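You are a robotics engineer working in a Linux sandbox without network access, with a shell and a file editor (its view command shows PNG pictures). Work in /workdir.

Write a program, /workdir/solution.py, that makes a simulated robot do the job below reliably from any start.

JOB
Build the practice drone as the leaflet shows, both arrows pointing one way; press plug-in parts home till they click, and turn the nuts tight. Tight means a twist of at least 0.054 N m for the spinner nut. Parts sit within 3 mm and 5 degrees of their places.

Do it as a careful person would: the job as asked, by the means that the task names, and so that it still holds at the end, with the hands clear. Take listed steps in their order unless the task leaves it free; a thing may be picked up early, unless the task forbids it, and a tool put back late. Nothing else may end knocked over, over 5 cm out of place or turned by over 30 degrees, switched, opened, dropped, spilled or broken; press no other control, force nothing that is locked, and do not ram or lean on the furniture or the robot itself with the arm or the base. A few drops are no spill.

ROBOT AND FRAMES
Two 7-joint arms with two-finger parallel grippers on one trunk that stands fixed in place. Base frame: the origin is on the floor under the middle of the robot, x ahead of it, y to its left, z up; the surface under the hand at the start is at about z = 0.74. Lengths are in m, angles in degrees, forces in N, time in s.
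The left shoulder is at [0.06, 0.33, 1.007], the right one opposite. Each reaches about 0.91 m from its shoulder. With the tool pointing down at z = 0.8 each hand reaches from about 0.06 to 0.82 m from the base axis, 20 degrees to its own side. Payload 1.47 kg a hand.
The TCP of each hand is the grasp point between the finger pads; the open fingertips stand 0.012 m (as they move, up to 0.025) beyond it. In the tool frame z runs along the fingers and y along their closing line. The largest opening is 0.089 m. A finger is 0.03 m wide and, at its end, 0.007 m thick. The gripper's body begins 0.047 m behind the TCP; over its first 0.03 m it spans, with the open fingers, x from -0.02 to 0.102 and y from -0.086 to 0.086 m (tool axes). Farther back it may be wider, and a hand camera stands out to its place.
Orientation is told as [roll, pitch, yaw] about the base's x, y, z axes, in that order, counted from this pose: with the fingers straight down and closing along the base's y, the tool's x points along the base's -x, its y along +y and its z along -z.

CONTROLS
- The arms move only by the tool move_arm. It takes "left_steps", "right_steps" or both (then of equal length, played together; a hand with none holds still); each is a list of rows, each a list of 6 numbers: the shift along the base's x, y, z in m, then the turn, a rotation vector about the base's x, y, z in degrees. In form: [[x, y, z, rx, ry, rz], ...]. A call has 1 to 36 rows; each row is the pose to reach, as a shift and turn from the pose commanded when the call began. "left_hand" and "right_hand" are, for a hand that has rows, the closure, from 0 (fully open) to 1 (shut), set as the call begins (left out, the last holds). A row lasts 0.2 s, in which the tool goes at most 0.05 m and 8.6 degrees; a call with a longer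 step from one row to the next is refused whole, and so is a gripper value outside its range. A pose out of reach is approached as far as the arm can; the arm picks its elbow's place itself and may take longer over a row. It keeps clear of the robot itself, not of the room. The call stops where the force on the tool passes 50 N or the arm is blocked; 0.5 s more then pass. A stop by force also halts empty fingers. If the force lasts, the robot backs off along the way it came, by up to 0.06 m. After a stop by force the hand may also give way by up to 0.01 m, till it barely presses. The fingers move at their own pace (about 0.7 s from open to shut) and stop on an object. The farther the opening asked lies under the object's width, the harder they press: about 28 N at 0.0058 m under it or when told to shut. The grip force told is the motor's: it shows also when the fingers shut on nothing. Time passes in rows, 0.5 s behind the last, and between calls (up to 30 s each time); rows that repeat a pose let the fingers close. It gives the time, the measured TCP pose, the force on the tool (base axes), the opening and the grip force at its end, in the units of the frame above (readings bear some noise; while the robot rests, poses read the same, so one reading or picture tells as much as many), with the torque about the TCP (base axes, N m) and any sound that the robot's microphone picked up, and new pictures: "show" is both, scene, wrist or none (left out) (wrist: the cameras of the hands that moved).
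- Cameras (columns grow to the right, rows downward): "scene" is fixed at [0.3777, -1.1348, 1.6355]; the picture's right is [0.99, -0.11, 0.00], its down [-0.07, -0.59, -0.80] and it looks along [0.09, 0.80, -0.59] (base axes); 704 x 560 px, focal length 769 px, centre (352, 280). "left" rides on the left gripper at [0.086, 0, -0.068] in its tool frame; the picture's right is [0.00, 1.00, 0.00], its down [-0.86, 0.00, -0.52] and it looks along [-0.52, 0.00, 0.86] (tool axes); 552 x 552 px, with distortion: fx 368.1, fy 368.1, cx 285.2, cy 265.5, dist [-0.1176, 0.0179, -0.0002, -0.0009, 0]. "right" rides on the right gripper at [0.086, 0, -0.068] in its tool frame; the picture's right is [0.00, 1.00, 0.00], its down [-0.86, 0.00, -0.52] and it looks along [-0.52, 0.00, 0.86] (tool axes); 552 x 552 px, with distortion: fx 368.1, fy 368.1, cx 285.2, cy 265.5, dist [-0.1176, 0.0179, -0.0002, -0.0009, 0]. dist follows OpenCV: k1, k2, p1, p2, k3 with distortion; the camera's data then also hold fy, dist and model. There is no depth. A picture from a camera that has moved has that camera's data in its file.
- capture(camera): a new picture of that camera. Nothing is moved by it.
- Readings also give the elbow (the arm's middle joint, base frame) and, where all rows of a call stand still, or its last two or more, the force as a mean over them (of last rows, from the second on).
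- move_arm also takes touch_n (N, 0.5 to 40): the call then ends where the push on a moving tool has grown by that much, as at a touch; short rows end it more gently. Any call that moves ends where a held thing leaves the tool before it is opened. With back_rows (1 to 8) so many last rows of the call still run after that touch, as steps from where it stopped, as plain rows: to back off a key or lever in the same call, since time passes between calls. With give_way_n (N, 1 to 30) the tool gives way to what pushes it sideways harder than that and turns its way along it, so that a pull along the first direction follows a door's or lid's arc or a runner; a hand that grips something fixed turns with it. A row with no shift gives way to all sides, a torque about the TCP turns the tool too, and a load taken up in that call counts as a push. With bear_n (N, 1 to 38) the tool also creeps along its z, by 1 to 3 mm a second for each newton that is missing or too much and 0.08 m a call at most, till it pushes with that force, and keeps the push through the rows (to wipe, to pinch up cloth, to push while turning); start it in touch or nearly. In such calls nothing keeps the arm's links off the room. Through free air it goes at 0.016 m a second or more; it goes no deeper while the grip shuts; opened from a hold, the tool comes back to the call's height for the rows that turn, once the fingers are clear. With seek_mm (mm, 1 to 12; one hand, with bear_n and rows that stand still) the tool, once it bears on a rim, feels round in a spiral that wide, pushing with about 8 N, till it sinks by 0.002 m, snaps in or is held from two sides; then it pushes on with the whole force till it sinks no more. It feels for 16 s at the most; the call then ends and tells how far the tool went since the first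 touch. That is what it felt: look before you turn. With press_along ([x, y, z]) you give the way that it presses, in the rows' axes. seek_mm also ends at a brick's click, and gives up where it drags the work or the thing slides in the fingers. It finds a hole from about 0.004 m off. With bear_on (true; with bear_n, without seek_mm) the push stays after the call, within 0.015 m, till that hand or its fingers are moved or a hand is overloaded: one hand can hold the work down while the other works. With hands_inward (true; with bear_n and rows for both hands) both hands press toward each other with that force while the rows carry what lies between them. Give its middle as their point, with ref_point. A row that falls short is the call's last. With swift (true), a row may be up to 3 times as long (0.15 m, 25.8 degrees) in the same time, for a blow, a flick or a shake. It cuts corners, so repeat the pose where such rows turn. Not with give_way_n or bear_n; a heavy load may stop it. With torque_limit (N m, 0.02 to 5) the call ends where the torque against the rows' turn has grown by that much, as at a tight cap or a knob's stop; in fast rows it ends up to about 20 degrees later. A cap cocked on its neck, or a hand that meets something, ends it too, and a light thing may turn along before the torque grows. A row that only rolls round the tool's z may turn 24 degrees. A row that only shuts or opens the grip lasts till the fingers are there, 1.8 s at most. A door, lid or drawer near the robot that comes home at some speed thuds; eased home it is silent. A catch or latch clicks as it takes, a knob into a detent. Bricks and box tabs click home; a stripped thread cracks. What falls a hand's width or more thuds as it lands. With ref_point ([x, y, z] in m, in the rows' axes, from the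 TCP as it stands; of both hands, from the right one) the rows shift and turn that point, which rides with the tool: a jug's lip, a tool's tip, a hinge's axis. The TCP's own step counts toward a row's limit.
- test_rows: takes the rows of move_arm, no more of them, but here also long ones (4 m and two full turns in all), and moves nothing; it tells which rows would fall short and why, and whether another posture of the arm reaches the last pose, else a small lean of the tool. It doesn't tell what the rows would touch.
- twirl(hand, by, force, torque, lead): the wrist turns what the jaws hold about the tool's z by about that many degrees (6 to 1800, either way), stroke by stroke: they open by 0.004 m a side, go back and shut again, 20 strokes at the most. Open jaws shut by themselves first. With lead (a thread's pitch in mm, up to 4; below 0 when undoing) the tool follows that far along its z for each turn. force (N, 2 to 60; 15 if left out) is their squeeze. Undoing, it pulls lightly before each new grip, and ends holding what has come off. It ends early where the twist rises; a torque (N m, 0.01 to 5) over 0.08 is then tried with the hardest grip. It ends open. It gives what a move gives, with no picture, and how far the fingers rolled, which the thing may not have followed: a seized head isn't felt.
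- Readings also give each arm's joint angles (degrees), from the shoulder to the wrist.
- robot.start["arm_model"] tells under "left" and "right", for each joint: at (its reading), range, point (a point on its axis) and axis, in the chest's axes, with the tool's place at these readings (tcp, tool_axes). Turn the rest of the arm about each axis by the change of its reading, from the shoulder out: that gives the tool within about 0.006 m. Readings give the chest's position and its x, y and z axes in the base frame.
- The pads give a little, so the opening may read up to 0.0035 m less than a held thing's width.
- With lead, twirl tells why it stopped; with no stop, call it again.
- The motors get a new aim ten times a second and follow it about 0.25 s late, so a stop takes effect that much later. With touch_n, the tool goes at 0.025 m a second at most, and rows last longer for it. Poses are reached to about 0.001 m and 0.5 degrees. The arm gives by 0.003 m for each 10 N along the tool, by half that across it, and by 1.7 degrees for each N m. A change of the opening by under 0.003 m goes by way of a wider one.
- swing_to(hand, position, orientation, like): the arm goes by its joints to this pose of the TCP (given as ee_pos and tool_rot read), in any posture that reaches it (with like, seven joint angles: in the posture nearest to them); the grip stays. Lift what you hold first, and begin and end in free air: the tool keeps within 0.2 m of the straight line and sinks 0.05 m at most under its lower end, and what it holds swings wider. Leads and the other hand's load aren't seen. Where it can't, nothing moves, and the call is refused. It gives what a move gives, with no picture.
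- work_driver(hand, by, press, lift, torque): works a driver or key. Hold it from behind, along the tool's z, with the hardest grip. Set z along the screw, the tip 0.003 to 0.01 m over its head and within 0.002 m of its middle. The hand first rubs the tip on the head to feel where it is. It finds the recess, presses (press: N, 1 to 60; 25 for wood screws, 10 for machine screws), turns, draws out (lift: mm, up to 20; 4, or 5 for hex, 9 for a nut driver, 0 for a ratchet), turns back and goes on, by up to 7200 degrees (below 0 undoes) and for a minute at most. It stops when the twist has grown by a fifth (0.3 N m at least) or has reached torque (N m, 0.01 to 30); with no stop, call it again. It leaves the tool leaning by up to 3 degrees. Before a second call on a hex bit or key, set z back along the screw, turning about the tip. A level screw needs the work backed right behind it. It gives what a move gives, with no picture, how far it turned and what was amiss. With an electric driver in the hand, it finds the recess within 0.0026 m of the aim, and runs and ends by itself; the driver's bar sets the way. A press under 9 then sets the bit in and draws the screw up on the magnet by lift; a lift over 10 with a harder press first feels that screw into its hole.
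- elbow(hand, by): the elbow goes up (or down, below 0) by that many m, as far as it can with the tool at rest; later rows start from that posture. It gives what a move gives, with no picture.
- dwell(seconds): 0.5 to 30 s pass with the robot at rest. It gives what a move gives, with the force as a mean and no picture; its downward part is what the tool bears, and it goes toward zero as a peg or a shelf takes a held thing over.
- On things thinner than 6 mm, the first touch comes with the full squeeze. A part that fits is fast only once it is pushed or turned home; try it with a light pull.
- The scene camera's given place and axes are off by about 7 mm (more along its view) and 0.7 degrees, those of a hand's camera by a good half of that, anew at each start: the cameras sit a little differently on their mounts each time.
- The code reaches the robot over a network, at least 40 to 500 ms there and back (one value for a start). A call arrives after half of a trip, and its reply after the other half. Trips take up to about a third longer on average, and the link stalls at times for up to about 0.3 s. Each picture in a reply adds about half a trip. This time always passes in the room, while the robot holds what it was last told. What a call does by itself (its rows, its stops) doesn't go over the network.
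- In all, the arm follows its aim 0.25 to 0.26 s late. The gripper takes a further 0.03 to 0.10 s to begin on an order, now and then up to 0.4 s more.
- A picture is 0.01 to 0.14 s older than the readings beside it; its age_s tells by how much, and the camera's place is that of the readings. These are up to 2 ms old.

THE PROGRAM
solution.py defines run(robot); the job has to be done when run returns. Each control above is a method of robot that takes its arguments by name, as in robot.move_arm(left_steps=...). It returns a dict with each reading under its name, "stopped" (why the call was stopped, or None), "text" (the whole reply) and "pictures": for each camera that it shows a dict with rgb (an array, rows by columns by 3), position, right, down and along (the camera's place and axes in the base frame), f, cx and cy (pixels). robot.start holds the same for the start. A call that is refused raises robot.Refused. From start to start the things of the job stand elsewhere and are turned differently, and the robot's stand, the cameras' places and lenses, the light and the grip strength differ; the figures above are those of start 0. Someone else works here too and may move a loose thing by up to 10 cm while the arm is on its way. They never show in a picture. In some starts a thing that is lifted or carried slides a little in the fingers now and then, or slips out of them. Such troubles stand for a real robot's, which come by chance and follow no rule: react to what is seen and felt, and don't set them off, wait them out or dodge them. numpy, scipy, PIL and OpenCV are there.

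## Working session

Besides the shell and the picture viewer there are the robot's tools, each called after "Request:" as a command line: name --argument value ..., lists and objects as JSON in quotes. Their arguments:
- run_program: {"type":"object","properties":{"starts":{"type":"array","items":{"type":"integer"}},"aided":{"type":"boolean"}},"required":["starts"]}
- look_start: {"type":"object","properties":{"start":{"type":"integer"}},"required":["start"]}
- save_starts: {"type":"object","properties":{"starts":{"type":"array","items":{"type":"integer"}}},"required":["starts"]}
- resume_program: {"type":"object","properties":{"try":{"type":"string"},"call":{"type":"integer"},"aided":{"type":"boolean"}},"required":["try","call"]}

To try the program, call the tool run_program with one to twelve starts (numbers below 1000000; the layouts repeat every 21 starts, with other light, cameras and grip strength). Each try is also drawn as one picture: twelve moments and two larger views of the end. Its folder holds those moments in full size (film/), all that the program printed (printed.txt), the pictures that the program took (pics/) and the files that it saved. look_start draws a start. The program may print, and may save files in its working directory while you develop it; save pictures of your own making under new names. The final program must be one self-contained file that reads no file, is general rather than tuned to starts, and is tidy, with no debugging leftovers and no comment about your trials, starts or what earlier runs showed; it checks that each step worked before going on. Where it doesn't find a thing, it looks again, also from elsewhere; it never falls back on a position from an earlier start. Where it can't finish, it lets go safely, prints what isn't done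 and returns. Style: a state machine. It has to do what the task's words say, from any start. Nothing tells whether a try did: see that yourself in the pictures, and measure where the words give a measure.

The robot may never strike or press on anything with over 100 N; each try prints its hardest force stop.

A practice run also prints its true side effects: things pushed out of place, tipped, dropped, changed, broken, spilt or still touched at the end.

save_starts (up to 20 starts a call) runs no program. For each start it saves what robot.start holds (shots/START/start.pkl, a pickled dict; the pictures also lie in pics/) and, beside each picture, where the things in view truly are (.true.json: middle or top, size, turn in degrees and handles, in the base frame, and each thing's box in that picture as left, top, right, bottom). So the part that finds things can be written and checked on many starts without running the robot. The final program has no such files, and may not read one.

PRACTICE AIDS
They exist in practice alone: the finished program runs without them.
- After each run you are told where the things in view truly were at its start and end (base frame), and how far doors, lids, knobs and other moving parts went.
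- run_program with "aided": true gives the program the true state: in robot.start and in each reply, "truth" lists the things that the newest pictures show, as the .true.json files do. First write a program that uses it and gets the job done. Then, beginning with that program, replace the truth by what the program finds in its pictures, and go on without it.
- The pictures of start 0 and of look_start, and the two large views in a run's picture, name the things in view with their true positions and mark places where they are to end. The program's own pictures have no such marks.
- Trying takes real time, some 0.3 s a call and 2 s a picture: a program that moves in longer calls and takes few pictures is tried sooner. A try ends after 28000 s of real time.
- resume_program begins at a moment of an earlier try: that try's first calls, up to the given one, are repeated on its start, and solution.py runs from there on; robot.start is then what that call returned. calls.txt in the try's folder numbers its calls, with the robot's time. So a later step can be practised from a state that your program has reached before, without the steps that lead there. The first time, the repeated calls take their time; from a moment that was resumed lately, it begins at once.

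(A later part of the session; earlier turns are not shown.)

```bash
cd /workdir; cat src/00_head.py src/10_solids.py src/15_parts.py
```

```text
"""Builds the practice drone with two arms, guided by the hand cameras.

The job is a state machine (class Job). It surveys the table, calibrates both hand
cameras on the drone's frame and brings the frame into reach if need be. Each part
then goes through find, plan, grasp, carry, insert (or screw) and check, in the
leaflet's order. A part that lies, is too far off or has shifted in the fingers is
stood on a free spot first.

Poses are 4x4 matrices in the base frame; lengths are in metres, angles in degrees.
"""
import contextlib
import functools
import itertools
import re
from collections import namedtuple

import cv2
import numpy as np
from scipy import ndimage
from scipy.optimize import least_squares
from scipy.spatial import ConvexHull
from scipy.spatial.transform import Rotation

MM = 0.001
TABLE = 0.74
HANDS = ("left", "right")
X, Y, Z = np.eye(3)


# ---------------------------------------------------------------- geometry

def shift(offset):
    pose = np.eye(4)
    pose[:3, 3] = offset
    return pose


def turn(vector):
    pose = np.eye(4)
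    pose[:3, :3] = cv2.Rodrigues(np.radians(np.asarray(vector, float)))[0]
    return pose


def inverse(pose):
    back = np.eye(4)
    back[:3, :3] = pose[:3, :3].T
    back[:3, 3] = -pose[:3, :3].T @ pose[:3, 3]
    return back


def apply(pose, points):
    return np.asarray(points) @ pose[:3, :3].T + pose[:3, 3]


def place(pose):
    return pose[:3, 3].copy()


def moved_to(pose, position):
    return shift(position - place(pose)) @ pose


def raised(pose, height):
    return shift(Z * height) @ pose


def nudged(pose, step):
    """The pose shifted by step[:3] and turned about its own origin by step[3:]."""
    return moved_to(turn(step[3:]) @ pose, place(pose) + step[:3])


def step_between(start, end):
    spin = Rotation.from_matrix(end[:3, :3] @ start[:3, :3].T).as_rotvec(degrees=True)
    return np.r_[place(end) - place(start), spin]


def length(vector):
    return np.linalg.norm(vector, axis=-1)


def unit(vector):
    return vector / np.maximum(length(vector), 1e-12)[..., None]


def bearing(vector):
    return np.degrees(np.arctan2(vector[1], vector[0]))


def wrap(angle, period=360):
    return (angle + period / 2) % period - period / 2


def angle_between(a, b):
    return np.degrees(np.arccos(np.clip(unit(a) @ unit(b), -1, 1)))


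def tool_pose(position, heading, lean=0):
    """Fingers down, camera side toward heading; lean swings the fingers that way."""
    return shift(position) @ turn(Z * heading) @ turn(-Y * lean) @ turn(X * 180)


# ---------------------------------------------------------------- solids

class Solid:
    """A convex piece of one colour, from its corners in millimetres."""

    def __init__(self, colour, corners):
        hull = ConvexHull(np.array(corners, float))
        planes = np.unique(hull.equations.round(5), axis=0)
        self.colour = colour
        self.points = hull.points[hull.vertices] * MM
        self.normals, self.offsets = planes[:, :3], planes[:, 3] * MM
        self.middle = self.points.mean(axis=0)
        self.radius = length(self.points - self.middle).max()

    def crossing(self, starts, ends):
        """The shares of each line at which it enters and leaves the solid."""
        height = starts @ self.normals.T + self.offsets
        rate = (ends - starts) @ self.normals.T + 1e-12
        share = -height / rate
        return np.where(rate < 0, share, -np.inf).max(axis=1), np.where(rate > 0, share, np.inf).min(axis=1)

    def hides(self, eye, points, beyond=-0.3 * MM):
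        rays = points - eye
        near = length(np.cross(unit(rays), self.middle - eye)) < self.radius
        if near.any():
            enter, leave = self.crossing(eye, points[near])
            near[near] = (enter < leave) & (leave > 0) & (enter < 1 + beyond / length(rays[near]))
        return near


def lathe(colour, profile, at=(0, 0), sides=24):
    """A solid of revolution from (radius, z) pairs."""
    angles = np.arange(sides) * 2 * np.pi / sides
    return Solid(colour, [(at[0] + radius * np.cos(a), at[1] + radius * np.sin(a), z)
                          for radius, z in profile for a in angles])


def block(colour, levels, at=(0, 0)):
    """A box from (half x, half y, z) levels."""
    return Solid(colour, [(at[0] + i * x, at[1] + j * y, z) for x, y, z in levels for i in (-1, 1) for j in (-1, 1)])


def slab(colour, half_outline, low, high):
    """A prism whose outline is mirrored in x."""
    return Solid(colour, [(i * x, y, z) for x, y in half_outline for i in (-1, 1) for z in (low, high)])


def spun(solid, angle):
    return Solid(solid.colour, apply(turn(Z * angle), solid.points) / MM)


def corners(solids):
    return np.concatenate([solid.points for solid in solids])


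OPEN = 0.0888


def fingertip(opening):
    """How far the fingertips stand beyond the TCP; the fingers swing on 55 mm links."""
    return np.sqrt(0.055 ** 2 - (0.0355 - (OPEN - opening) / 2) ** 2) - 0.030


@functools.lru_cache(maxsize=None)
def fingers(millimetres, margin=0):
    """Both fingers and their links at that opening, in the tool frame."""
    inner, tip = millimetres / 2, fingertip(millimetres * MM) / MM
    sections = [[(15, inner, inner + 7, tip), (15, inner, inner + 8, tip - 18)],
                [(15, inner, inner + 14, tip - 18), (15, inner, inner + 18, tip - 38)],
                [(18, inner + 2, inner + 19, tip - 38), (18, inner + 2, inner + 42, tip - 58)],
                [(18, inner + 2, inner + 42, tip - 50), (18, 12, 48, -80)]]
    return [Solid("gripper", [(i * (x + margin), side * y, z + margin) for x, near, far, z in section
                              for y in (near - margin, far + margin) for i in (-1, 1)])
            for section in sections for side in (-1, 1)]


HAND = [block("gripper", [(30, 50, -60), (30, 50, -78)], (10, 0)),
        block("gripper", [(42, 60, -78), (42, 60, -130)]),
        block("gripper", [(13, 30, -80), (13, 30, -125)], (-54, 0)),
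        block("gripper", [(22, 26, -47), (30, 26, -105)], (82, 0)),
        lathe("gripper", [(55, -130), (55, -330)], sides=8)]


@functools.lru_cache(maxsize=None)
def gripper_points(millimetres):
    """Points all over the two fingertips, and over the rest of the gripper."""
    def scatter(solids, count):
        lines = [np.linspace(a, b, count) for solid in solids for a, b in itertools.combinations(solid.points, 2)]
        return np.unique(np.concatenate(lines).round(4), axis=0)

    solids = fingers(millimetres)
    return scatter(solids[:2], 7), np.r_[scatter(solids[2:] + HAND[-1:], 3), scatter(HAND[:-1], 7)]


# ---------------------------------------------------------------- the kit
# Sizes are in millimetres. Every part stands on z = 0; the frame's nose points along +y.

class Kind:
    """A sort of part: its looks, how it can come to rest and where it is gripped.

    period: the turn about its axis after which it is the same (0 if it is round).
    widths: its width across y and, if it may be gripped so too, across x.
    band: the heights between which the pads may hold it.
    """

    def __init__(self, name, solids, period, widths, band, tumbles):
        self.name, self.solids, self.period = name, solids, period
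        self.colour = solids[0].colour
        self.widths, self.band = np.array(widths) * MM, np.array(band) * MM
        self.points = corners(solids)
        self.middle = Z * (solids[0].points[:, 2].min() + solids[0].points[:, 2].max()) / 2
        self.radius = length(self.points - self.middle).max()
        self.area = ConvexHull(self.points[:, :2]).volume
        self.rests = [self.set_on(turn(tumble), 0) for tumble in [(0, 0, 0), *tumbles]]

    def bottom(self, pose):
        return apply(pose, self.points)[:, 2].min()

    def set_on(self, pose, level):
        return raised(pose, level - self.bottom(pose))


class Part:
    """A part, and where it is thought to be."""

    def __init__(self, kind, pose):
        self.kind, self.solids, self.pose = kind, kind.solids, pose

    @property
    def middle(self):
        return apply(self.pose, self.kind.middle)


def arrow(colour, tail, neck, tip, shaft, head, z):
    return [slab(colour, [(0, tip), (head, neck)], z, z + 0.2), slab(colour, [(shaft, tail), (shaft, neck)], z, z + 0.2)]


def motor(colour):
    solids = [lathe(colour, [(14, 8), (14, 28), (12.3, 29.5)]),
              lathe("metal", [(9.5, 0), (9.5, 8)], sides=6),
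              lathe("metal", [(2.4, 29), (2.4, 45.4), (1.5, 46.4)], sides=12)]
    solids += [spun(lathe("black", [(1.5, 29.5), (1.5, 29.7)], (9.6, 0), 10), 60 * k) for k in range(6)]
    return Kind(f"{colour} motor", solids, 60, [28], (11, 28), [(90, 0, 0)])


def propeller(colour, pitch):
    chords = [(8, 2.6), (20, 6.1), (32, 8.6), (45, 9.1), (60, 8.1), (75, 5.8), (85, 1.8)]
    blade = Solid(colour, [(x, i * y, 4.6 + i * y * pitch + z) for x, y in chords for i in (-1, 1) for z in (-0.4, 0.4)])
    solids = [lathe(colour, [(7.9, 0), (7.9, 8.9)]), blade, spun(blade, 180),
              lathe("metal", [(3, 8.9), (3, 9.1)], sides=12)]
    return Kind(f"{colour} propeller", solids, 180, [16], (1.5, 9), [])


ARM_ANGLES = {"red": 45, "green": -45, "blue": -135, "yellow": 135}
SOCKETS = {colour: apply(turn(Z * angle), Y * 150) for colour, angle in ARM_ANGLES.items()}


def frame_solids():
    solids = [slab("black", [(3.3, 108.3), (28.4, 85), (28.4, -59.5), (19.5, -93), (14, -99.6)], 25.2, 30),
              block("grey", [(20.8, 25.8, 30), (20.8, 25.8, 36.2)], (0, 47)),
              block("grey", [(20.9, 39.5, 30), (20.9, 39.5, 39)], (0, -30)),
              lathe("grey", [(8.8, 30), (8.8, 41.9)], (0, -86)),
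              *arrow("orange", 81.3, 90.7, 102.9, 3.5, 10.2, 30)]
    for colour, angle in ARM_ANGLES.items():
        solids += [lathe(colour, [(13.7, 24.2), (17.75, 30), (17.75, 38)], SOCKETS[colour], 6),
                   spun(slab("black", [(8.2, 30), (8.2, 138)], 25.8, 29.1), angle),
                   spun(slab(colour, [(8.8, 90.65), (8.8, 95.2)], 25.1, 32.1), angle),
                   lathe("black", [(8, 0), (8, 24.2)], SOCKETS[colour], 12)]
    return solids


SIDES = [(90, 0, 0), (0, 90, 0), (180, 0, 0)]
FRAME = Kind("frame", frame_solids(), 360, [57], (20, 30), [])
CONTROLLER = Kind("flight controller",
                  [block("purple", [(17.75, 17.75, 6.2), (17.75, 17.75, 16.4), (17, 17, 17)]),
                   block("black", [(9, 3.5, 0), (9, 3.5, 6.2)]), *arrow("white", -13.7, -1.8, 13.6, 3.7, 11, 17)],
                  360, [36, 36], (8, 16.4), [*SIDES, (-90, 0, 0), (0, -90, 0), (23, 0, 0), (-23, 0, 0)])
CANOPY = Kind("canopy",
              [block("white", [(24.1, 29.1, 0), (24.1, 29.1, 20.3), (18.6, 23.6, 25.3)]),
               *[block("black", [(12.9, 0.75, 25.3), (12.9, 0.75, 25.5)], (0, 6 * k)) for k in range(-2, 3)]],
              180, [58, 48], (7, 20.3), SIDES)
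BATTERY = Kind("battery",
               [block("teal", [(15.8, 34, 0), (17.25, 35.55, 1.6), (17.25, 35.55, 22.7), (15.8, 34, 24)]),
                block("white", [(10, 23, 24), (10, 23, 24.2)])],
               180, [71, 34.5], (11, 22.7), SIDES)
MAST = Kind("antenna mast",
            [lathe("black", [(19, 49), (19, 57.5), (15.3, 60.9)]), lathe("black", [(6.4, 10.9), (6.4, 49)], sides=12),
             lathe("metal", [(3.9, 0), (3.9, 10.9)], sides=12), lathe("grey", [(11, 60.9), (11, 61.2)])],
            0, [38], (46, 57.5), [(72, 0, 0), (62, 0, 0), (180, 0, 0)])
NUT = Kind("spinner nut",
           [lathe("metal", [(7.9, 0), (7.9, 11.4), (7.5, 14), (5.7, 18), (3.1, 21), (0.8, 22.7)])],
           0, [16], (2, 11.4), [(90, 0, 0)])
MOTORS = {colour: motor(colour) for colour in ARM_ANGLES}
BLACK_PROPELLER, ORANGE_PROPELLER = propeller("black", -0.28), propeller("orange", 0.28)
PROPELLERS = {"red": BLACK_PROPELLER, "blue": BLACK_PROPELLER, "green": ORANGE_PROPELLER, "yellow": ORANGE_PROPELLER}
SWEEP = [lathe("black", [(86, 0), (86, 8)])]  # the space that a spinning propeller takes

Step = namedtuple("Step", "kind seat arm")  # seat: the part's place on the frame; arm: that arm's colour
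LEAFLET = [Step(CONTROLLER, shift(np.array([0, 47, 31]) * MM), None),
           Step(CANOPY, shift(np.array([0, 47, 30]) * MM), None),
           Step(BATTERY, shift(np.array([0, -30, 30]) * MM), None),
           *[Step(MOTORS[c], shift((SOCKETS[c] + Z * 31) * MM), c) for c in MOTORS],
           Step(MAST, shift(np.array([0, -86, 31]) * MM), None),
           *[Step(PROPELLERS[c], shift((SOCKETS[c] + Z * 60.5) * MM), c) for c in PROPELLERS],
           *[Step(NUT, shift((SOCKETS[c] + Z * 69.5) * MM), c) for c in MOTORS]]
```

```bash
cd /workdir; cat src/20_vision.py src/25_find.py
```

```text
# ---------------------------------------------------------------- pictures

MOUNT = shift([0.0865, 0, -0.068]) @ turn(Z * 90) @ turn(X * -31.15)
TABLE_RGB = np.array([78, 106, 126])
HUES = {  # hue, its tolerance, least saturation
    "red": (0, 10, 0.42), "orange": (21, 10, 0.5), "yellow": (48, 13, 0.45), "green": (135, 28, 0.3),
    "teal": (181, 11, 0.45), "blue": (224, 11, 0.5), "purple": (268, 22, 0.3),
}

Seen = namedtuple("Seen", "solids pose")
Edges = namedtuple("Edges", "view points normals pixels found")
Fit = namedtuple("Fit", "pose score count")


def table_pixels(rgb):
    rgb = rgb[::4, ::4].reshape(-1, 3) + 1.0
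    blue, green = np.log(rgb[:, 2] / rgb[:, 0]), np.log(rgb[:, 1] / rgb[:, 0])
    return rgb[(blue > 0.25) & (blue < 0.95) & (green > 0.45 * blue) & (green < 0.85 * blue) & (rgb[:, 2] > 50)]


class Lens:
    """What is learnt about one hand camera: its error of mounting and its colour cast."""

    def __init__(self):
        self.error = np.zeros(7)  # shift in mm, turn in degrees, zoom in per cent
        self.gain = np.ones(3)

    def balance(self, views):
        """Sets the gain so that the blue table has the same colour in every camera."""
        self.gain = TABLE_RGB / np.median(np.concatenate([table_pixels(view.rgb[:330]) for view in views]), axis=0)


class View:
    """A picture from a hand camera, with the tool's pose at that moment."""

    def __init__(self, picture, lens, opening):
        self.rgb, self.lens, self.opening = picture["rgb"], lens, opening
        self.focal = np.array([picture["f"], picture.get("fy", picture["f"])])
        self.centre = np.array([picture["cx"], picture["cy"]])
        self.distortion = np.array(picture.get("dist", np.zeros(5)), float)
        self.given = shift(picture["position"])
        self.given[:3, :3] = Rotation.from_matrix(np.c_[picture["right"], picture["down"], picture["along"]]).as_matrix()
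        self.tool = self.given @ inverse(MOUNT)

    @property
    def camera(self):
        return self.given @ shift(self.lens.error[:3] * MM) @ turn(self.lens.error[3:6])

    @property
    def gripper(self):
        return Seen(fingers(round(self.opening / MM), 0.7), self.tool)

    def project(self, points):
        local = apply(inverse(self.camera), points)
        depth = np.maximum(local[..., 2], 1e-3)
        a, b = local[..., 0] / depth, local[..., 1] / depth
        k1, k2, p1, p2 = self.distortion[:4]
        r = a * a + b * b
        bent = 1 + k1 * r + k2 * r * r
        flat = np.stack([a * bent + 2 * p1 * a * b + p2 * (r + 2 * a * a),
                         b * bent + p1 * (r + 2 * b * b) + 2 * p2 * a * b], axis=-1)
        return flat * self.focal * (1 + self.lens.error[6] / 100) + self.centre

    def rays(self, pixels):
        flat = (np.reshape(pixels, (-1, 1, 2)) - self.centre) / (self.focal * (1 + self.lens.error[6] / 100))
        flat = cv2.undistortPoints(flat, np.eye(3), self.distortion)[:, 0]
        return unit(np.c_[flat, np.ones(len(flat))]) @ self.camera[:3, :3].T

    def on_level(self, pixels, z):
        rays, eye = self.rays(pixels), place(self.camera)
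        return eye + rays * ((z - eye[2]) / np.minimum(rays[:, 2:], -1e-3))

    def holds(self, pixels, border=4):
        return ((pixels > border) & (pixels < np.array(self.rgb.shape[1::-1]) - 1 - border)).all(axis=-1)

    def developed(self):
        """The picture, smoothed and brought to the usual colours and brightness."""
        rgb = self.rgb * self.lens.gain
        table = table_pixels(rgb)
        if len(table) > 1000:
            rgb *= np.clip(TABLE_RGB[2] / np.percentile(table[:, 2], 60), 0.7, 1.5)
        return np.uint16(64 * cv2.GaussianBlur(rgb.astype(np.float32), (0, 0), 0.7))

    @property
    def image(self):
        return self.developed * np.float32(1 / 64)

    @property
    def clear(self):
        """1 where the picture is not covered by the gripper itself."""
        clear = np.ones(self.rgb.shape[:2], np.uint8)
        for solid in fingers(round(self.opening / MM), 2):
            pixels = np.clip(self.project(apply(self.tool, solid.points)), -3000, 3000)
            cv2.fillConvexPoly(clear, cv2.convexHull(pixels.astype(np.int32)), 0)
        clear[-45:] = 0
        return clear

    def masks(self):
        hue, saturation, value = cv2.split(cv2.cvtColor(self.image / 255, cv2.COLOR_RGB2HSV))
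        masks = {name: (abs(wrap(hue - middle)) < spread) & (saturation > least) & (value > 0.14)
                 for name, (middle, spread, least) in HUES.items()}
        masks["table"] = (abs(hue - 205) < 13) & (saturation > 0.24) & (saturation < 0.54) & (value > 0.24)
        masks["black"] = (value < 0.17) | ((value < 0.42) & (saturation < 0.24))
        masks["grey"] = (value > 0.22) & (saturation < 0.24)
        masks["white"] = (value > 0.48) & (saturation < 0.22)
        masks["metal"] = saturation < 0.28
        return {name: np.packbits(mask, axis=1) for name, mask in masks.items()}

    def mask(self, colour):
        return np.unpackbits(self.masks[colour], axis=1, count=self.rgb.shape[1])


def sample(image, pixels):
    flat = np.reshape(pixels, (-1, 2)).astype(np.float32)
    rows = np.resize(flat, (len(flat) // 1024 + 1, 1024, 2))
    values = cv2.remap(image, rows, None, cv2.INTER_LINEAR, borderMode=cv2.BORDER_REPLICATE)
    return values.reshape((-1,) + image.shape[2:])[:len(flat)].reshape(np.shape(pixels)[:-1] + image.shape[2:])


def hidden(view, points, things):
    covered = np.zeros(len(points), bool)
    for thing in things:
        back = inverse(thing.pose)
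        eye, local = apply(back, place(view.camera)), apply(back, points)
        for solid in thing.solids:
            covered |= solid.hides(eye, local)
    return covered


def outline(view, solids, pose, others, spacing=4):
    """Visible points on the outlines of the solids, with their normals in the picture and colours."""
    points, normals, colours = [], [], []
    for solid in solids:
        pixels = np.clip(view.project(apply(pose, solid.points)), -900, 1400)
        ring = cv2.convexHull(pixels.astype(np.float32), returnPoints=False)[:, 0]
        ends = np.roll(ring, -1)
        sides = length(pixels[ends] - pixels[ring]) + 1e-6
        count = max(8, int(sides.sum() / spacing))
        run = np.interp((np.arange(count) + 0.5) / count * sides.sum(), np.r_[0, np.cumsum(sides)], np.arange(len(ring) + 1))
        first, second = ring[run.astype(int)], ends[run.astype(int)]
        points.append(solid.points[first] + (solid.points[second] - solid.points[first]) * (run % 1)[:, None])
        normals.append(unit(pixels[second] - pixels[first])[:, ::-1] * [1, -1])
        colours += [solid.colour] * count
    points, normals, colours = np.concatenate(points), np.concatenate(normals), np.array(colours)
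    pixels = view.project(apply(pose, points))
    keep = view.holds(pixels)
    keep[keep] = ~hidden(view, apply(pose, points[keep]), [Seen(solids, pose), view.gripper, *others])
    if keep.any():
        eye = apply(inverse(pose), place(view.camera))
        past = eye + view.rays(pixels[keep] + 1.5 * normals[keep]) @ pose[:3, :3]
        alike = np.zeros(len(past), bool)
        for solid in solids:
            alike |= solid.hides(eye, past) & (colours[keep] == solid.colour)
        keep[keep] = ~alike
    return points[keep], normals[keep], colours[keep]


def match_edges(view, solids, pose, reach, others=()):
    """Looks along each normal, up to reach pixels, for the edge where that colour ends."""
    points, normals, colours = outline(view, solids, pose, others)
    steps = np.arange(-reach - 4, reach + 5)
    start = view.project(apply(pose, points))
    lines = start[:, None] + normals[:, None] * steps[:, None]
    profile = sample(view.developed, lines) / 64
    slope = length(profile[:, 4:-2] - profile[:, 2:-4])
    inside = np.zeros(lines.shape[:2])
    for colour in set(colours):
        inside[colours == colour] = sample(view.mask(colour), lines[colours == colour])
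    before, after = (inside[:, 1:-7] + inside[:, 2:-6]) / 2, (inside[:, 6:-2] + inside[:, 7:-1]) / 2
    left, middle, right = slope[:, :-2], slope[:, 1:-1], slope[:, 2:]
    merit = np.sqrt(middle) * (0.25 + before * (1.5 - after)) * np.exp(-0.7 * (steps[4:-4] / reach) ** 2)
    merit *= (middle >= left) & (middle > right) & (middle > 7)
    best = np.arange(len(points)), merit.argmax(axis=1)
    bend = np.minimum(left[best] - 2 * middle[best] + right[best], -1e-3)
    offset = steps[4:-4][best[1]] + np.clip((left[best] - right[best]) / (2 * bend), -0.5, 0.5)
    return Edges(view, points, normals, start + normals * offset[:, None], merit[best] > 0)


def misses(edges, pose):
    """How many pixels each found edge lies off the outline at this pose."""
    away = edges.view.project(apply(pose, edges.points)) - edges.pixels
    return (away * edges.normals).sum(axis=1)[edges.found]


ON_TABLE = np.diag([20 * MM, 20 * MM, 0, 0, 0, 30])[[0, 1, 5]]
UPRIGHT = np.diag([20 * MM, 20 * MM, 8 * MM, 0, 0, 30])[[0, 1, 2, 5]]
ANY_WAY = np.diag([20 * MM, 20 * MM, 8 * MM, 10, 10, 30])


def fit(views, solids, pose, freedom=ON_TABLE, others=(), reaches=(10, 5, 3, 2)):
    """Moves the solids till their outlines lie on the pictures' edges.

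    Each row of freedom is a step that they may take, at about its expected size.
    The score is the share of the visible outline that ends on an edge.
    """
    amounts = np.zeros(len(freedom))
    for reach in reaches:
        matches = [match_edges(view, solids, nudged(pose, amounts @ freedom), reach, others) for view in views]

        def errors(trial):
            moved = nudged(pose, trial @ freedom)
            return np.concatenate([misses(edges, moved) for edges in matches] + [trial])

        amounts = least_squares(errors, amounts, loss="cauchy", f_scale=reach / 4, max_nfev=8).x
    pose = nudged(pose, amounts @ freedom)
    count = sum(len(edges.points) for edges in matches)
    hits = sum((abs(misses(edges, pose)) < 1.1).sum() for edges in matches)
    return Fit(pose, hits / max(count, 1), count)


# ---------------------------------------------------------------- finding things

SUPPORTS = (0, 8 * MM, 16 * MM)  # the table, a holder, the propeller rack


def disc(radius):
    return cv2.getStructuringElement(cv2.MORPH_ELLIPSE, (2 * int(max(1, radius)) + 1,) * 2)


def silhouettes(view, things):
    mask = np.zeros(view.rgb.shape[:2], np.uint8)
    for thing in things:
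        for solid in thing.solids:
            pixels = np.clip(view.project(apply(thing.pose, solid.points)), -3000, 3000)
            cv2.fillConvexPoly(mask, cv2.convexHull(pixels.astype(np.int32)), 1)
    return mask


def evidence(view, colour, known):
    """1 where the picture has that colour, -1 where it has not, 0 where something known is in the way."""
    scale = view.focal[0] / (place(view.camera)[2] - TABLE)
    mask, value = view.mask(colour), view.image.max(axis=2)
    red, green, blue = cv2.split(cv2.GaussianBlur(np.log(view.image + 1), (0, 0), 1))
    if colour == "metal":  # a small patch, bluer than a holder or less blue than the table
        tint, window = blue - red, np.ones((int(26 * MM * scale) | 1,) * 2, np.uint8)
        mask = (cv2.morphologyEx(tint, cv2.MORPH_TOPHAT, window) > 0.035) & (tint < 0.2)
        mask |= (cv2.morphologyEx(np.minimum(tint, 0.5), cv2.MORPH_BLACKHAT, window) > 0.1) & (tint < 0.38)
        mask &= (value > 45) & (tint > -0.03) & (abs(green - red - 0.6 * tint) < 0.05)
    elif colour == "white":  # a small patch, or with dark stripes close by, unlike a holder
        mask = cv2.morphologyEx(mask, cv2.MORPH_CLOSE, disc(2.5 * MM * scale))
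        stripes = mask * np.float32(cv2.morphologyEx(value, cv2.MORPH_BLACKHAT, disc(2.5 * MM * scale)) > 30)
        plain = np.uint8(cv2.blur(stripes, (int(18 * MM * scale),) * 2) < 0.2)
        _, labels, boxes, _ = cv2.connectedComponentsWithStats(mask)
        small = boxes[:, 2:4].max(axis=1) < 0.11 * scale
        mask &= small[labels] | (cv2.distanceTransform(plain, cv2.DIST_L2, 3) < 24 * MM * scale)
    elif colour == "black":
        mask = (mask > 0) & (value < 90)
    mask = cv2.morphologyEx(mask.astype(np.uint8), cv2.MORPH_OPEN, disc(1.5 * MM * scale))
    return (2 * mask.astype(np.float32) - 1) * (view.clear > cv2.dilate(silhouettes(view, known), disc(2)))


def level_grid(centre, half, cell):
    xs, ys = (np.arange(-n, n + 1) * cell for n in np.ceil(np.ones(2) * half / cell))
    return centre + np.stack(np.meshgrid(xs, ys, [0]), axis=-1)[:, :, 0]


def levelled(view, image, grid):
    """The image as it falls on the grid; 0 outside the picture."""
    pixels = view.project(grid)
    return (sample(image, pixels).T * view.holds(pixels).T).T


def stencil(kind, attitude, sight, cell):
    """The part seen from sight, cast on the level of its middle: positive on its colour, negative around."""
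    pose = attitude @ shift(-kind.middle)
    eye = apply(inverse(pose), sight)
    size = 2 * int(np.ceil((kind.radius + 12 * MM) / cell)) + 1
    drawing, fine = np.zeros((4 * size,) * 2, np.uint8), cell / 4
    for solid in kind.solids:
        if solid.colour == kind.colour or not kind.solids[0].hides(eye, solid.middle[None])[0]:
            points = apply(pose, solid.points)
            cast = sight[:2] + (points - sight)[:, :2] * sight[2] / (sight[2] - points[:, 2:])
            cv2.fillConvexPoly(drawing, cv2.convexHull(np.int32(cast / fine + 2 * size)), 1 + (solid.colour != kind.colour))
    inside = drawing == 1
    around = cv2.distanceTransform(np.uint8(~inside), cv2.DIST_L2, 3) < 6 * MM / fine
    around &= ~inside if kind.colour in HUES else drawing == 0
    weights = inside / max(inside.sum(), 1) - around / max(around.sum(), 1)
    return 8 * cv2.resize(np.float32(weights), (size, size), interpolation=cv2.INTER_AREA)


def likeness(kind, attitude, layers, cell):
    """For each cell, how well the part so turned explains the layers: (line of sight, levelled evidence)."""
    hits, seen = 0, 0.1
    for sight, image in layers:
        weights = stencil(kind, attitude, sight, cell)
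        hits = hits + cv2.filter2D(image, -1, weights, borderType=cv2.BORDER_CONSTANT)
        seen = seen + cv2.filter2D(np.float32(image != 0), -1, abs(weights), borderType=cv2.BORDER_CONSTANT)
    return hits / np.maximum(seen, 0.7 * len(layers))


def attitudes(kind, rest):
    period = kind.period if tilt(rest) < 1 else 360
    count = max(6, int(np.radians(period) * kind.radius / (9 * MM))) if period else 1
    return [turn(Z * yaw) @ moved_to(rest, 0) for yaw in np.arange(count) * period / count]


def showing(views, point, known=()):
    """The views that show the point, the nearest first."""
    def shows(view):
        pixel = view.project(point)
        return view.holds(pixel, 10) and view.clear[int(pixel[1]), int(pixel[0])] and not hidden(view, point[None], known)[0]

    return sorted(filter(shows, views), key=lambda view: length(place(view.camera) - point))


def tilt(pose):
    return angle_between(pose[:3, 2], Z)


def likely_spots(kind, proofs, centre, half):
    """Where on the table the kind may be, the likeliest spot first."""
    cell, merits, grids = 3 * MM, [], []
    for rest, support in itertools.product(kind.rests[:2], SUPPORTS[1:2] if len(kind.rests) > 1 else SUPPORTS[::2]):
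        grid = level_grid(np.r_[centre[:2], TABLE + support + apply(rest, kind.middle)[2]], half, cell)
        images = np.array([levelled(view, proof, grid) for view, proof in proofs.items()])
        layer = 10 * Z, images.sum(axis=0) / (abs(images).sum(axis=0) + 0.3)
        merits.append(np.max([likeness(kind, attitude, [layer], cell) for attitude in attitudes(kind, rest)], axis=0))
        grids.append(grid)
    merits, grids = np.ravel(merits), np.reshape(grids, (-1, 3))
    while merits.max() > 0.25:
        spot = grids[merits.argmax()]
        merits[length((grids - spot)[:, :2]) < min(1.5 * kind.radius, 30 * MM)] = 0
        yield spot


def examine(kind, proofs, spot, known):
    """The way of resting near that spot that best explains the pictures, if any does."""
    views = showing(proofs, spot, known)[:4]
    cell = np.clip(kind.radius / 14, 1.2 * MM, 3 * MM)
    guesses = []
    ring = np.array([apply(turn(Z * angle), X * 15 * MM) for angle in range(0, 360, 15)]) + np.r_[spot[:2], TABLE]
    bare = kind is NUT and any(sample(view.mask("table"), view.project(ring)).mean() > 0.75 for view in views)
    for rest, support in itertools.product(kind.rests if views else [], SUPPORTS[:1] if bare else SUPPORTS):
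        middle = np.r_[spot[:2], TABLE + support + apply(rest, kind.middle)[2]]
        grid = level_grid(middle, kind.radius + 25 * MM, cell)
        layers = [(place(view.camera) - middle, levelled(view, proofs[view], grid)) for view in views]
        for attitude in attitudes(kind, rest):
            merit = likeness(kind, attitude, layers, cell) * (length(grid - middle) < 18 * MM)
            pose = shift(grid[np.unravel_index(merit.argmax(), merit.shape)]) @ attitude @ shift(-kind.middle)
            guesses.append((merit.max() - support - 0.1 * (tilt(rest) > 1), pose))
    guesses = sorted((guess for guess in guesses if guess[0] > 0.4), key=lambda guess: -guess[0])
    trials = []
    for merit, pose in guesses[:3] + [guess for guess in guesses[3:] if tilt(guess[1]) < 1][:2]:
        reach = round(0.17 * min(kind.radius, 0.035) * views[0].focal[0] / length(place(views[0].camera) - spot))
        found = fit(views, kind.solids, pose, ON_TABLE, known, (max(reach, 2), max(reach // 2, 2), 2))
        if length(place(found.pose) - place(pose)) < 3 * MM + 0.2 * kind.radius:
            trials.append((merit, found))
    if not trials:
        return None
    merit, found = max(trials, key=lambda trial: trial[0] + trial[1].score)
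    if len(views) > 1 and kind is not NUT:
        leaning = fit(views, kind.solids, found.pose, ANY_WAY, known, (8, 5, 3, 2))
        found = leaning if leaning.score > found.score + 0.1 else found
    return found._replace(score=(merit + found.score) / 2)


def find(kind, views, known, centre, half, count=1):
    """Up to so many parts of that kind in an area of the table, the most convincing first."""
    proofs = {view: evidence(view, kind.colour, known) for view in views}
    fits = []
    for spot in itertools.islice(likely_spots(kind, proofs, centre, half), count + 6):
        found = examine(kind, proofs, spot, known)
        if found and found.score > 0.5 and all(length(place(found.pose) - place(other.pose)) > 0.015 for other in fits):
            fits.append(found)
        if sum(other.score > 0.75 for other in fits) >= count:
            break
    return sorted(fits, key=lambda found: -found.score)


def find_frame(views):
    """The frame's rough pose: where sockets of all four colours lie in their square."""
    cell = 3 * MM
    xs, ys = np.arange(0.2, 1.1, cell), np.arange(-0.8, 0.8, cell)
    grid = np.stack(np.meshgrid(xs, ys, [TABLE + 34 * MM]), axis=-1)[:, :, 0]
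    seen, shares = np.zeros(grid.shape[:2], np.float32), dict.fromkeys(SOCKETS, 0)
    for view in views:
        pixels = view.project(grid)
        visible = view.holds(pixels) & (sample(view.clear, pixels) > 0)
        seen += visible
        for colour in SOCKETS:
            shares[colour] = shares[colour] + visible * sample(view.mask(colour), pixels)
    for colour in SOCKETS:
        share = shares[colour] / (seen + 0.5)
        shares[colour] = np.maximum(cv2.GaussianBlur(share, (0, 0), 3) - cv2.GaussianBlur(share, (0, 0), 12), 0) ** 0.5
    best, pose = 1.9, None
    for yaw in range(0, 360, 2):
        votes = sum(np.roll(shares[colour], -np.round(apply(turn(Z * yaw), at)[1::-1] * MM / cell).astype(int), (0, 1))
                    for colour, at in SOCKETS.items())
        if votes.max() > best:
            row, column = np.unravel_index(votes.argmax(), votes.shape)
            best, pose = votes.max(), shift([xs[column], ys[row], TABLE]) @ turn(Z * yaw)
    return pose


def calibrate(views, frame):
    """Fits the cameras' errors of mounting and the frame's pose to the same pictures."""
    lenses = list(dict.fromkeys(view.lens for view in views))
    spread = np.r_[1, 1, 1, np.tile([5, 5, 5, 0.5, 0.5, 0.5, 0.3], len(lenses))]

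    def settle(values):
        for lens, error in zip(lenses, values[3:].reshape(-1, 7)):
            lens.error = error
        return nudged(frame, values[:3] @ ON_TABLE)

    values = np.concatenate([np.zeros(3)] + [lens.error for lens in lenses])
    views = [view for view in views if view.holds(view.project(place(frame)), -60)]
    for reach in (30, 18, 10, 5, 3, 2):
        solids = FRAME.solids if reach < 15 else [solid for solid in FRAME.solids if solid.colour in HUES]
        matches = [match_edges(view, solids, settle(values), reach) for view in views]

        def errors(trial):
            pose = settle(trial)
            return np.concatenate([misses(edges, pose) for edges in matches] + [trial / spread])

        values = least_squares(errors, values, loss="cauchy", f_scale=reach / 4, x_scale=spread, max_nfev=10).x
    return fit(views, FRAME.solids, settle(values), reaches=(2,))
```

```bash
cd /workdir; cat src/30_space.py src/40_arm.py
```

```text
# ---------------------------------------------------------------- room to move

CELL = 2 * MM
CHART = level_grid(np.array([0.6, 0, TABLE]), np.array([0.45, 0.9]), CELL)
HOLDER, TALL = 8 * MM, 0.3


def cells(points):
    index = np.round((points[..., :2] - CHART[0, 0, :2]) / CELL)
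    return np.clip(index, 0, np.array(CHART.shape[1::-1]) - 1).astype(np.int32)


def under(chart, points):
    index = cells(points)
    return chart[index[..., 1], index[..., 0]]


def spread(poses, points):
    """The points at each of the poses."""
    poses = np.reshape(poses, (-1, 4, 4))
    return points @ poses[:, :3, :3].transpose(0, 2, 1) + poses[:, None, :3, 3]


def grown(chart, distance):
    return cv2.dilate(chart, disc(distance / CELL))


def distance_to(mask):
    return cv2.distanceTransform(np.uint8(mask == 0), cv2.DIST_L2, 5) * CELL


def patches(mask):
    """The connected parts of the mask, the largest first."""
    count, labels = cv2.connectedComponents(np.uint8(mask))
    return sorted((labels == label for label in range(1, count)), key=lambda patch: -patch.sum())


def filled(mask):
    return cv2.fillConvexPoly(np.zeros(mask.shape, np.uint8), cv2.convexHull(cv2.findNonZero(np.uint8(mask))), 1) > 0


def relief(things):
    """How high the things stand over each cell of the table."""
    heights = np.zeros(CHART.shape[:2], np.float32)
    pieces = [apply(thing.pose, solid.points) for thing in things for solid in thing.solids]
    for points in sorted(pieces, key=lambda points: points[:, 2].max()):
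        cv2.fillConvexPoly(heights, cv2.convexHull(cells(points)), points[:, 2].max() - TABLE)
    return heights


def leaning_board(patch):
    """A bound on the height of the leaflet's stand, which leans back from its front edge."""
    rows = np.nonzero(patch.any(axis=1))[0]
    x, y = CHART[rows, patch[rows].argmax(axis=1), :2].T
    slope = np.median((x[30:] - x[:-30]) / (y[30:] - y[:-30])) if len(rows) > 30 else 0
    depth = CHART[..., 0] - slope * CHART[..., 1] - np.min(x - slope * y)
    return np.minimum(0.015 + 2 * depth, TALL)


class Ground:
    """The table top and what is on it besides the kit: low grey holders, the leaflet, other things (taken as tall)."""

    def __init__(self, views, known):
        counts = 0
        for view in views:
            free = view.clear > cv2.dilate(silhouettes(view, known), disc(3))
            edges = cv2.dilate(cv2.Canny(np.uint8(np.clip(view.image[..., 1], 0, 255)), 40, 70), disc(4))
            layers = np.dstack([free, cv2.erode(view.mask("table"), disc(1)), view.mask("grey"), edges > 0])
            counts = counts + levelled(view, np.uint8(layers * free[..., None]), CHART + Z * HOLDER / 2)
        seen, table, grey, edges = cv2.split(counts)
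        bare = patches(cv2.morphologyEx(np.uint8(table > 0), cv2.MORPH_OPEN, disc(2)))[0]
        self.top = filled(bare)
        low, high = CHART[self.top][:, :2].min(axis=0), np.minimum(CHART[self.top][:, :2].max(axis=0), 0.92)
        self.area = (low + high) / 2, (high - low) / 2 + 0.02
        beyond = (distance_to(self.top) > 0.09) & (CHART[..., 0] > low[0])
        self.heights = np.float32(beyond * TALL / 2)
        standing = [thing for thing in known if apply(thing.pose, corners(thing.solids))[:, 2].min() < TABLE + 3 * MM]
        covered = self.top & ~bare & (distance_to(relief(standing)) > 6 * MM)
        for patch in patches(cv2.morphologyEx(np.uint8(covered), cv2.MORPH_OPEN, np.ones((13, 13)))):
            sides = np.array(cv2.minAreaRect(cv2.findNonZero(np.uint8(patch)))[1]) * CELL
            if sides.min() < 0.16 and sides.max() < 0.28 and grey[patch].sum() > 0.6 * seen[patch].sum():
                self.heights[filled(patch)] = HOLDER
            elif sides.max() > 0.35 and sides.min() > 0.08:
                self.heights[patch] = leaning_board(patch)[patch]
            elif (seen[patch] > 0).mean() > 0.5:
                self.heights[patch] = TALL
        self.rough = (edges > 0.5 * seen) & (distance_to(self.heights != np.float32(HOLDER)) > 8 * MM)


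class Room:
    """The heights that the gripper has to stay above."""

    def __init__(self, ground, things):
        self.ground = ground
        self.heights = np.maximum(ground.heights, relief(things))
        self.near = TABLE + grown(self.heights, 2 * MM) + 0.5 * MM
        self.wide = TABLE + grown(self.heights, 9 * MM)

    def intrusion(self, tools, opening, load=None):
        """For each pose of the tool, how far it would have to rise to be clear."""
        tips, body = gripper_points(round(opening / MM))
        tips, body = spread(tools, tips), spread(tools, body if load is None else np.r_[body, load])
        return np.maximum((under(self.near, tips) - tips[..., 2]).max(axis=1),
                          (under(self.wide, body) + 3 * MM - body[..., 2]).max(axis=1))

    def crowding(self, tools, opening):
        """For each pose, the share of the fingertips that comes close to something."""
        tips = spread(tools, gripper_points(round(opening / MM))[0])
        return ((under(self.wide, tips) > tips[..., 2]) | under(self.ground.rough, tips) & (tips[..., 2] < TABLE + 0.025)).mean(axis=1)

    def clearance(self):
        """How far each cell is from the nearest thing or edge."""
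        return distance_to((self.heights > 0) | ~self.ground.top)


# ---------------------------------------------------------------- the arms

BENT_ELBOW = 45  # with a straighter elbow a pose counts as out of reach
CRUISE = 75 * MM  # the least height over the table at which anything travels
TORQUE = 0.08  # N m, for the nuts; tight is 0.054
PITCH = 0.8  # mm, of their thread


class Setback(Exception):
    """Something did not go as planned."""


class FellShort(Setback):
    """The arm did not get as far as it was asked to."""


class Kinematics:
    """Inverse kinematics with the elbow up, for many poses at once."""

    def __init__(self, model, chest):
        self.at = np.array(model["at"], float)
        self.limits = np.array(model["range"], float)
        self.points = np.array(model["point"]) + chest
        self.axes = unit(np.array(model["axis"], float))
        self.tcp = np.array(model["tcp"]) + chest
        self.tool = np.array(model["tool_axes"]).T
        self.shoulder = self.points[1]
        self.sense = np.sign(self.axes[0, 2])

    def forward(self, joints):
        count = len(joints)
        spin, offset = np.tile(np.eye(3), (count, 1, 1)), np.zeros((count, 3))
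        axes, points = [], []
        for i in range(7):
            axis, point = spin @ self.axes[i], spin @ self.points[i] + offset
            angle = np.radians(joints[:, i, None] - self.at[i])
            joint = Rotation.from_rotvec(axis * angle).as_matrix()
            spin = joint @ spin
            offset = np.einsum("nij,nj->ni", joint, offset - point) + point
            axes.append(axis)
            points.append(point)
        tcp = spin @ self.tcp + offset
        axes, points = np.array(axes), np.array(points)
        jacobian = np.concatenate([np.cross(axes, tcp - points), 0.3 * axes], axis=2)
        return tcp, spin @ self.tool, jacobian.transpose(1, 2, 0)

    def solve(self, poses):
        """Joint angles for the poses, and whether each is well within reach."""
        poses = np.array(poses).reshape(-1, 4, 4)
        azimuth = bearing((poses[:, :3, 3] - self.shoulder).T)
        joints = np.tile([0.0, 20, 0, 100, 0, 60, 0], (len(poses), 1))
        joints[:, 0] = self.sense * azimuth
        joints[:, 6] = self.sense * wrap(azimuth - bearing(poses[:, :3, 1].T) - 90)
        for _ in range(25):
            tcp, tool, jacobian = self.forward(joints)
            twist = Rotation.from_matrix(poses[:, :3, :3] @ tool.transpose(0, 2, 1))
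            error = np.c_[poses[:, :3, 3] - tcp, 0.3 * twist.as_rotvec()]
            jacobian[:, :, 2] = 0
            across = jacobian.transpose(0, 2, 1)
            step = across @ np.linalg.solve(jacobian @ across + 1e-4 * np.eye(6), error[..., None])
            joints += np.clip(np.degrees(step[..., 0]), -15, 15)
        joints[:, 6] = wrap(joints[:, 6])
        inside = (joints > self.limits[:, 0] + 8) & (joints < self.limits[:, 1] - 8)
        return joints, (length(error) < 0.3 * MM) & inside.all(axis=1) & (joints[:, 3] > BENT_ELBOW)


class Arm:
    """One arm. Rows count from the last command; aim is where that command leaves the tool."""

    def __init__(self, robot, hand, sounds):
        self.robot, self.hand, self.sounds = robot, hand, sounds
        self.kinematics = Kinematics(robot.start["arm_model"][hand], np.array(robot.start["chest position"]))
        self.shoulder = self.kinematics.shoulder
        self.side = np.sign(self.shoulder[1])
        self.lens = Lens()
        self.reply = robot.start
        self.aim = self.pose

    def read(self, name):
        return np.array(self.reply[f"{self.hand}_{name}"], float)

    @property
    def pose(self):
        pose = shift(self.read("ee_pos"))
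        pose[:3, :3] = Rotation.from_euler("xyz", self.read("tool_rot"), degrees=True).as_matrix()
        return pose @ turn(Y * 180)

    @property
    def opening(self):
        return float(self.read("grip_width"))

    def azimuth(self, point):
        return bearing(point - self.shoulder)

    def distance(self, points):
        return length((points - self.shoulder)[..., :2])

    def strain(self, poses):
        """How awkward each pose is; infinite if it is out of reach."""
        poses = np.reshape(poses, (-1, 4, 4))
        strain = np.full(len(poses), np.inf)
        hopeful = length(poses[:, :3, 3] - 0.25 * poses[:, :3, 2] - self.shoulder) < 0.74
        if hopeful.any():
            joints, reached = self.kinematics.solve(poses[hopeful])
            roll = abs(joints[:, 6])
            awkward = 0.02 * roll + 0.3 * np.maximum(roll - 120, 0) + 0.2 * np.maximum(60 - joints[:, 3], 0)
            across = -self.side * self.kinematics.sense * joints[:, 0]
            awkward += 0.5 * np.clip(30 - joints[:, 5], 0, 40) + np.maximum(across - 65, 0)
            strain[hopeful] = np.where(reached, awkward + 0.1 * abs(joints[:, 4]), np.inf)
        return strain

    def call(self, control, **arguments):
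        try:
            self.reply = getattr(self.robot, control)(**arguments)
        except self.robot.Refused as refusal:
            raise Setback(str(refusal)) from refusal
        for heard in re.findall(r"heard: (.*)", self.reply["text"]):
            self.sounds.extend(re.findall(r"snap|click|pop", heard))
        return self.reply["stopped"]

    def play(self, rows, opening=None, **options):
        if opening is not None:
            options[f"{self.hand}_hand"] = float(np.clip(1 - opening / OPEN, 0, 1))
        options[f"{self.hand}_steps"] = np.array(rows, float).tolist()
        return self.call("move_arm", **options)

    def stay(self, rows=1, **options):
        return self.play(np.zeros((rows, 6)), **options)

    def look(self):
        self.stay(show="wrist")
        view = View(self.reply["pictures"][self.hand], self.lens, self.opening)
        self.aim = view.tool
        return view

    def weigh(self):
        """The mean upward force on the tool."""
        self.stay(5)
        return self.read("mean force")[2]

    def follow(self, poses, **options):
        """Goes through the poses, one a row. Tells why it was stopped, if it was."""
        for first in range(0, len(poses), 20):
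            batch = poses[first:first + 20]
            stopped = self.play([step_between(self.aim, pose) for pose in batch], **options)
            self.aim, miss = self.pose, step_between(self.pose, batch[-1])
            if stopped:
                return stopped
            if length(miss[:3]) > 8 * MM or length(miss[3:]) > 4:
                raise FellShort("the arm fell short")
            self.aim = batch[-1]
        return None

    def line(self, goal, fast=30 * MM, slow=3 * MM):
        """Poses along a straight move that eases in and out, turning the way the wrist allows."""
        start = self.aim
        near = self.azimuth(place(start)) - self.kinematics.sense * self.read("joint angles")[6], self.azimuth(place(goal))
        first, last = (about + wrap(bearing(pose[:3, 1]) + 90 - about) for about, pose in zip(near, (start, goal)))
        if abs(wrap(last - first)) < 10:
            last = first + wrap(last - first)
        rest = step_between(start, moved_to(turn(Z * (first - last)) @ goal, place(goal)))
        span = max(length(rest[:3]), (abs(last - first) + length(rest[3:])) / 8 * fast, 0.1 * MM)
        steps = []
        while sum(steps) < span:
            steps.insert(len(steps) // 2, min(fast, slow * 1.5 ** max(0, len(steps) // 2 - 1)))
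        return [nudged(nudged(start, rest * share), np.r_[0, 0, 0, Z * (last - first) * share])
                for share in np.cumsum(steps) / sum(steps)]

    def move(self, goal, fast=30 * MM, **options):
        stopped = self.follow(self.line(goal, fast), **options)
        if stopped:
            raise Setback(stopped)

    def rise(self, height):
        """Goes up by that height, or as far as the arm reaches."""
        with contextlib.suppress(FellShort):
            self.move(raised(self.aim, height), fast=8 * MM)

    def creep(self, goal, force, pace=1.5 * MM):
        """Moves slowly; tells whether it met that force on the way."""
        return bool(self.follow(self.line(goal, pace), touch_n=force))

    def press(self, force, rows=np.zeros((3, 6)), **options):
        self.play(rows, bear_n=force, press_along=[0, 0, -1], **options)
        self.aim = self.pose

    def twirl(self, by, squeeze):
        """Turns a nut down its thread. Tells how far the fingers went, and whether they met the torque."""
        stopped = self.call("twirl", hand=self.hand, by=by, force=squeeze, torque=TORQUE, lead=PITCH)
        self.aim = self.pose
        return self.reply.get("fingers rolled", 0), "twist" in (stopped or "")

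    def travel(self, goal, room, load=None, **options):
        """Goes up, across and down to the goal, over everything in the room; load: points of what it holds."""
        if length(place(goal) - place(self.aim)) > 0.02 or length(step_between(self.aim, goal)[3:]) > 10:
            path = np.array(self.line(goal, 10 * MM, 10 * MM) + [self.aim])
            opening = max(self.opening, options.get("opening", 0))
            points = np.concatenate([*gripper_points(round(opening / MM)), *([] if load is None else [load])])
            lack = np.maximum(room.intrusion(path, opening, load) + 0.02,
                              TABLE + CRUISE - spread(path, points)[..., 2].min(axis=1))
            level = (path[:, 2, 3] + lack)[lack > 0].max(initial=0)
            if abs(self.read("joint angles")[2]) > 60:
                self.call("elbow", hand=self.hand, by=0.2)
            if level > self.aim[2, 3] + 5 * MM:
                self.move(raised(self.aim, level - self.aim[2, 3]))
            if level > goal[2, 3] + 5 * MM:
                self.move(raised(goal, level - goal[2, 3]), **options)
        self.move(goal, **options)

    def swing(self, goal):
        angles = Rotation.from_matrix((goal @ turn(Y * 180))[:3, :3]).as_euler("xyz", degrees=True)
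        limits = self.kinematics.limits
        like = np.clip(self.kinematics.solve(goal)[0][0], limits[:, 0] + 3, limits[:, 1] - 3)
        stopped = self.call("swing_to", hand=self.hand, position=place(goal).tolist(),
                            orientation=angles.tolist(), like=like.tolist())
        self.aim = self.pose if stopped else goal
        if stopped:
            raise Setback(stopped)

    def climb(self):
        """Goes up to where a swing is safe, drawing in if the arm is stretched."""
        inward = unit((self.shoulder - place(self.aim)) * [1, 1, 0]) * max(self.distance(place(self.aim)) - 0.66, 0)
        if self.aim[2, 3] < TABLE + 0.2:
            with contextlib.suppress(FellShort):
                self.move(shift(inward) @ raised(self.aim, TABLE + 0.22 - self.aim[2, 3]))

    def park(self):
        self.climb()
        self.swing(tool_pose([0.33, 0.6 * self.side, TABLE + 0.31], 45 * self.side))
```

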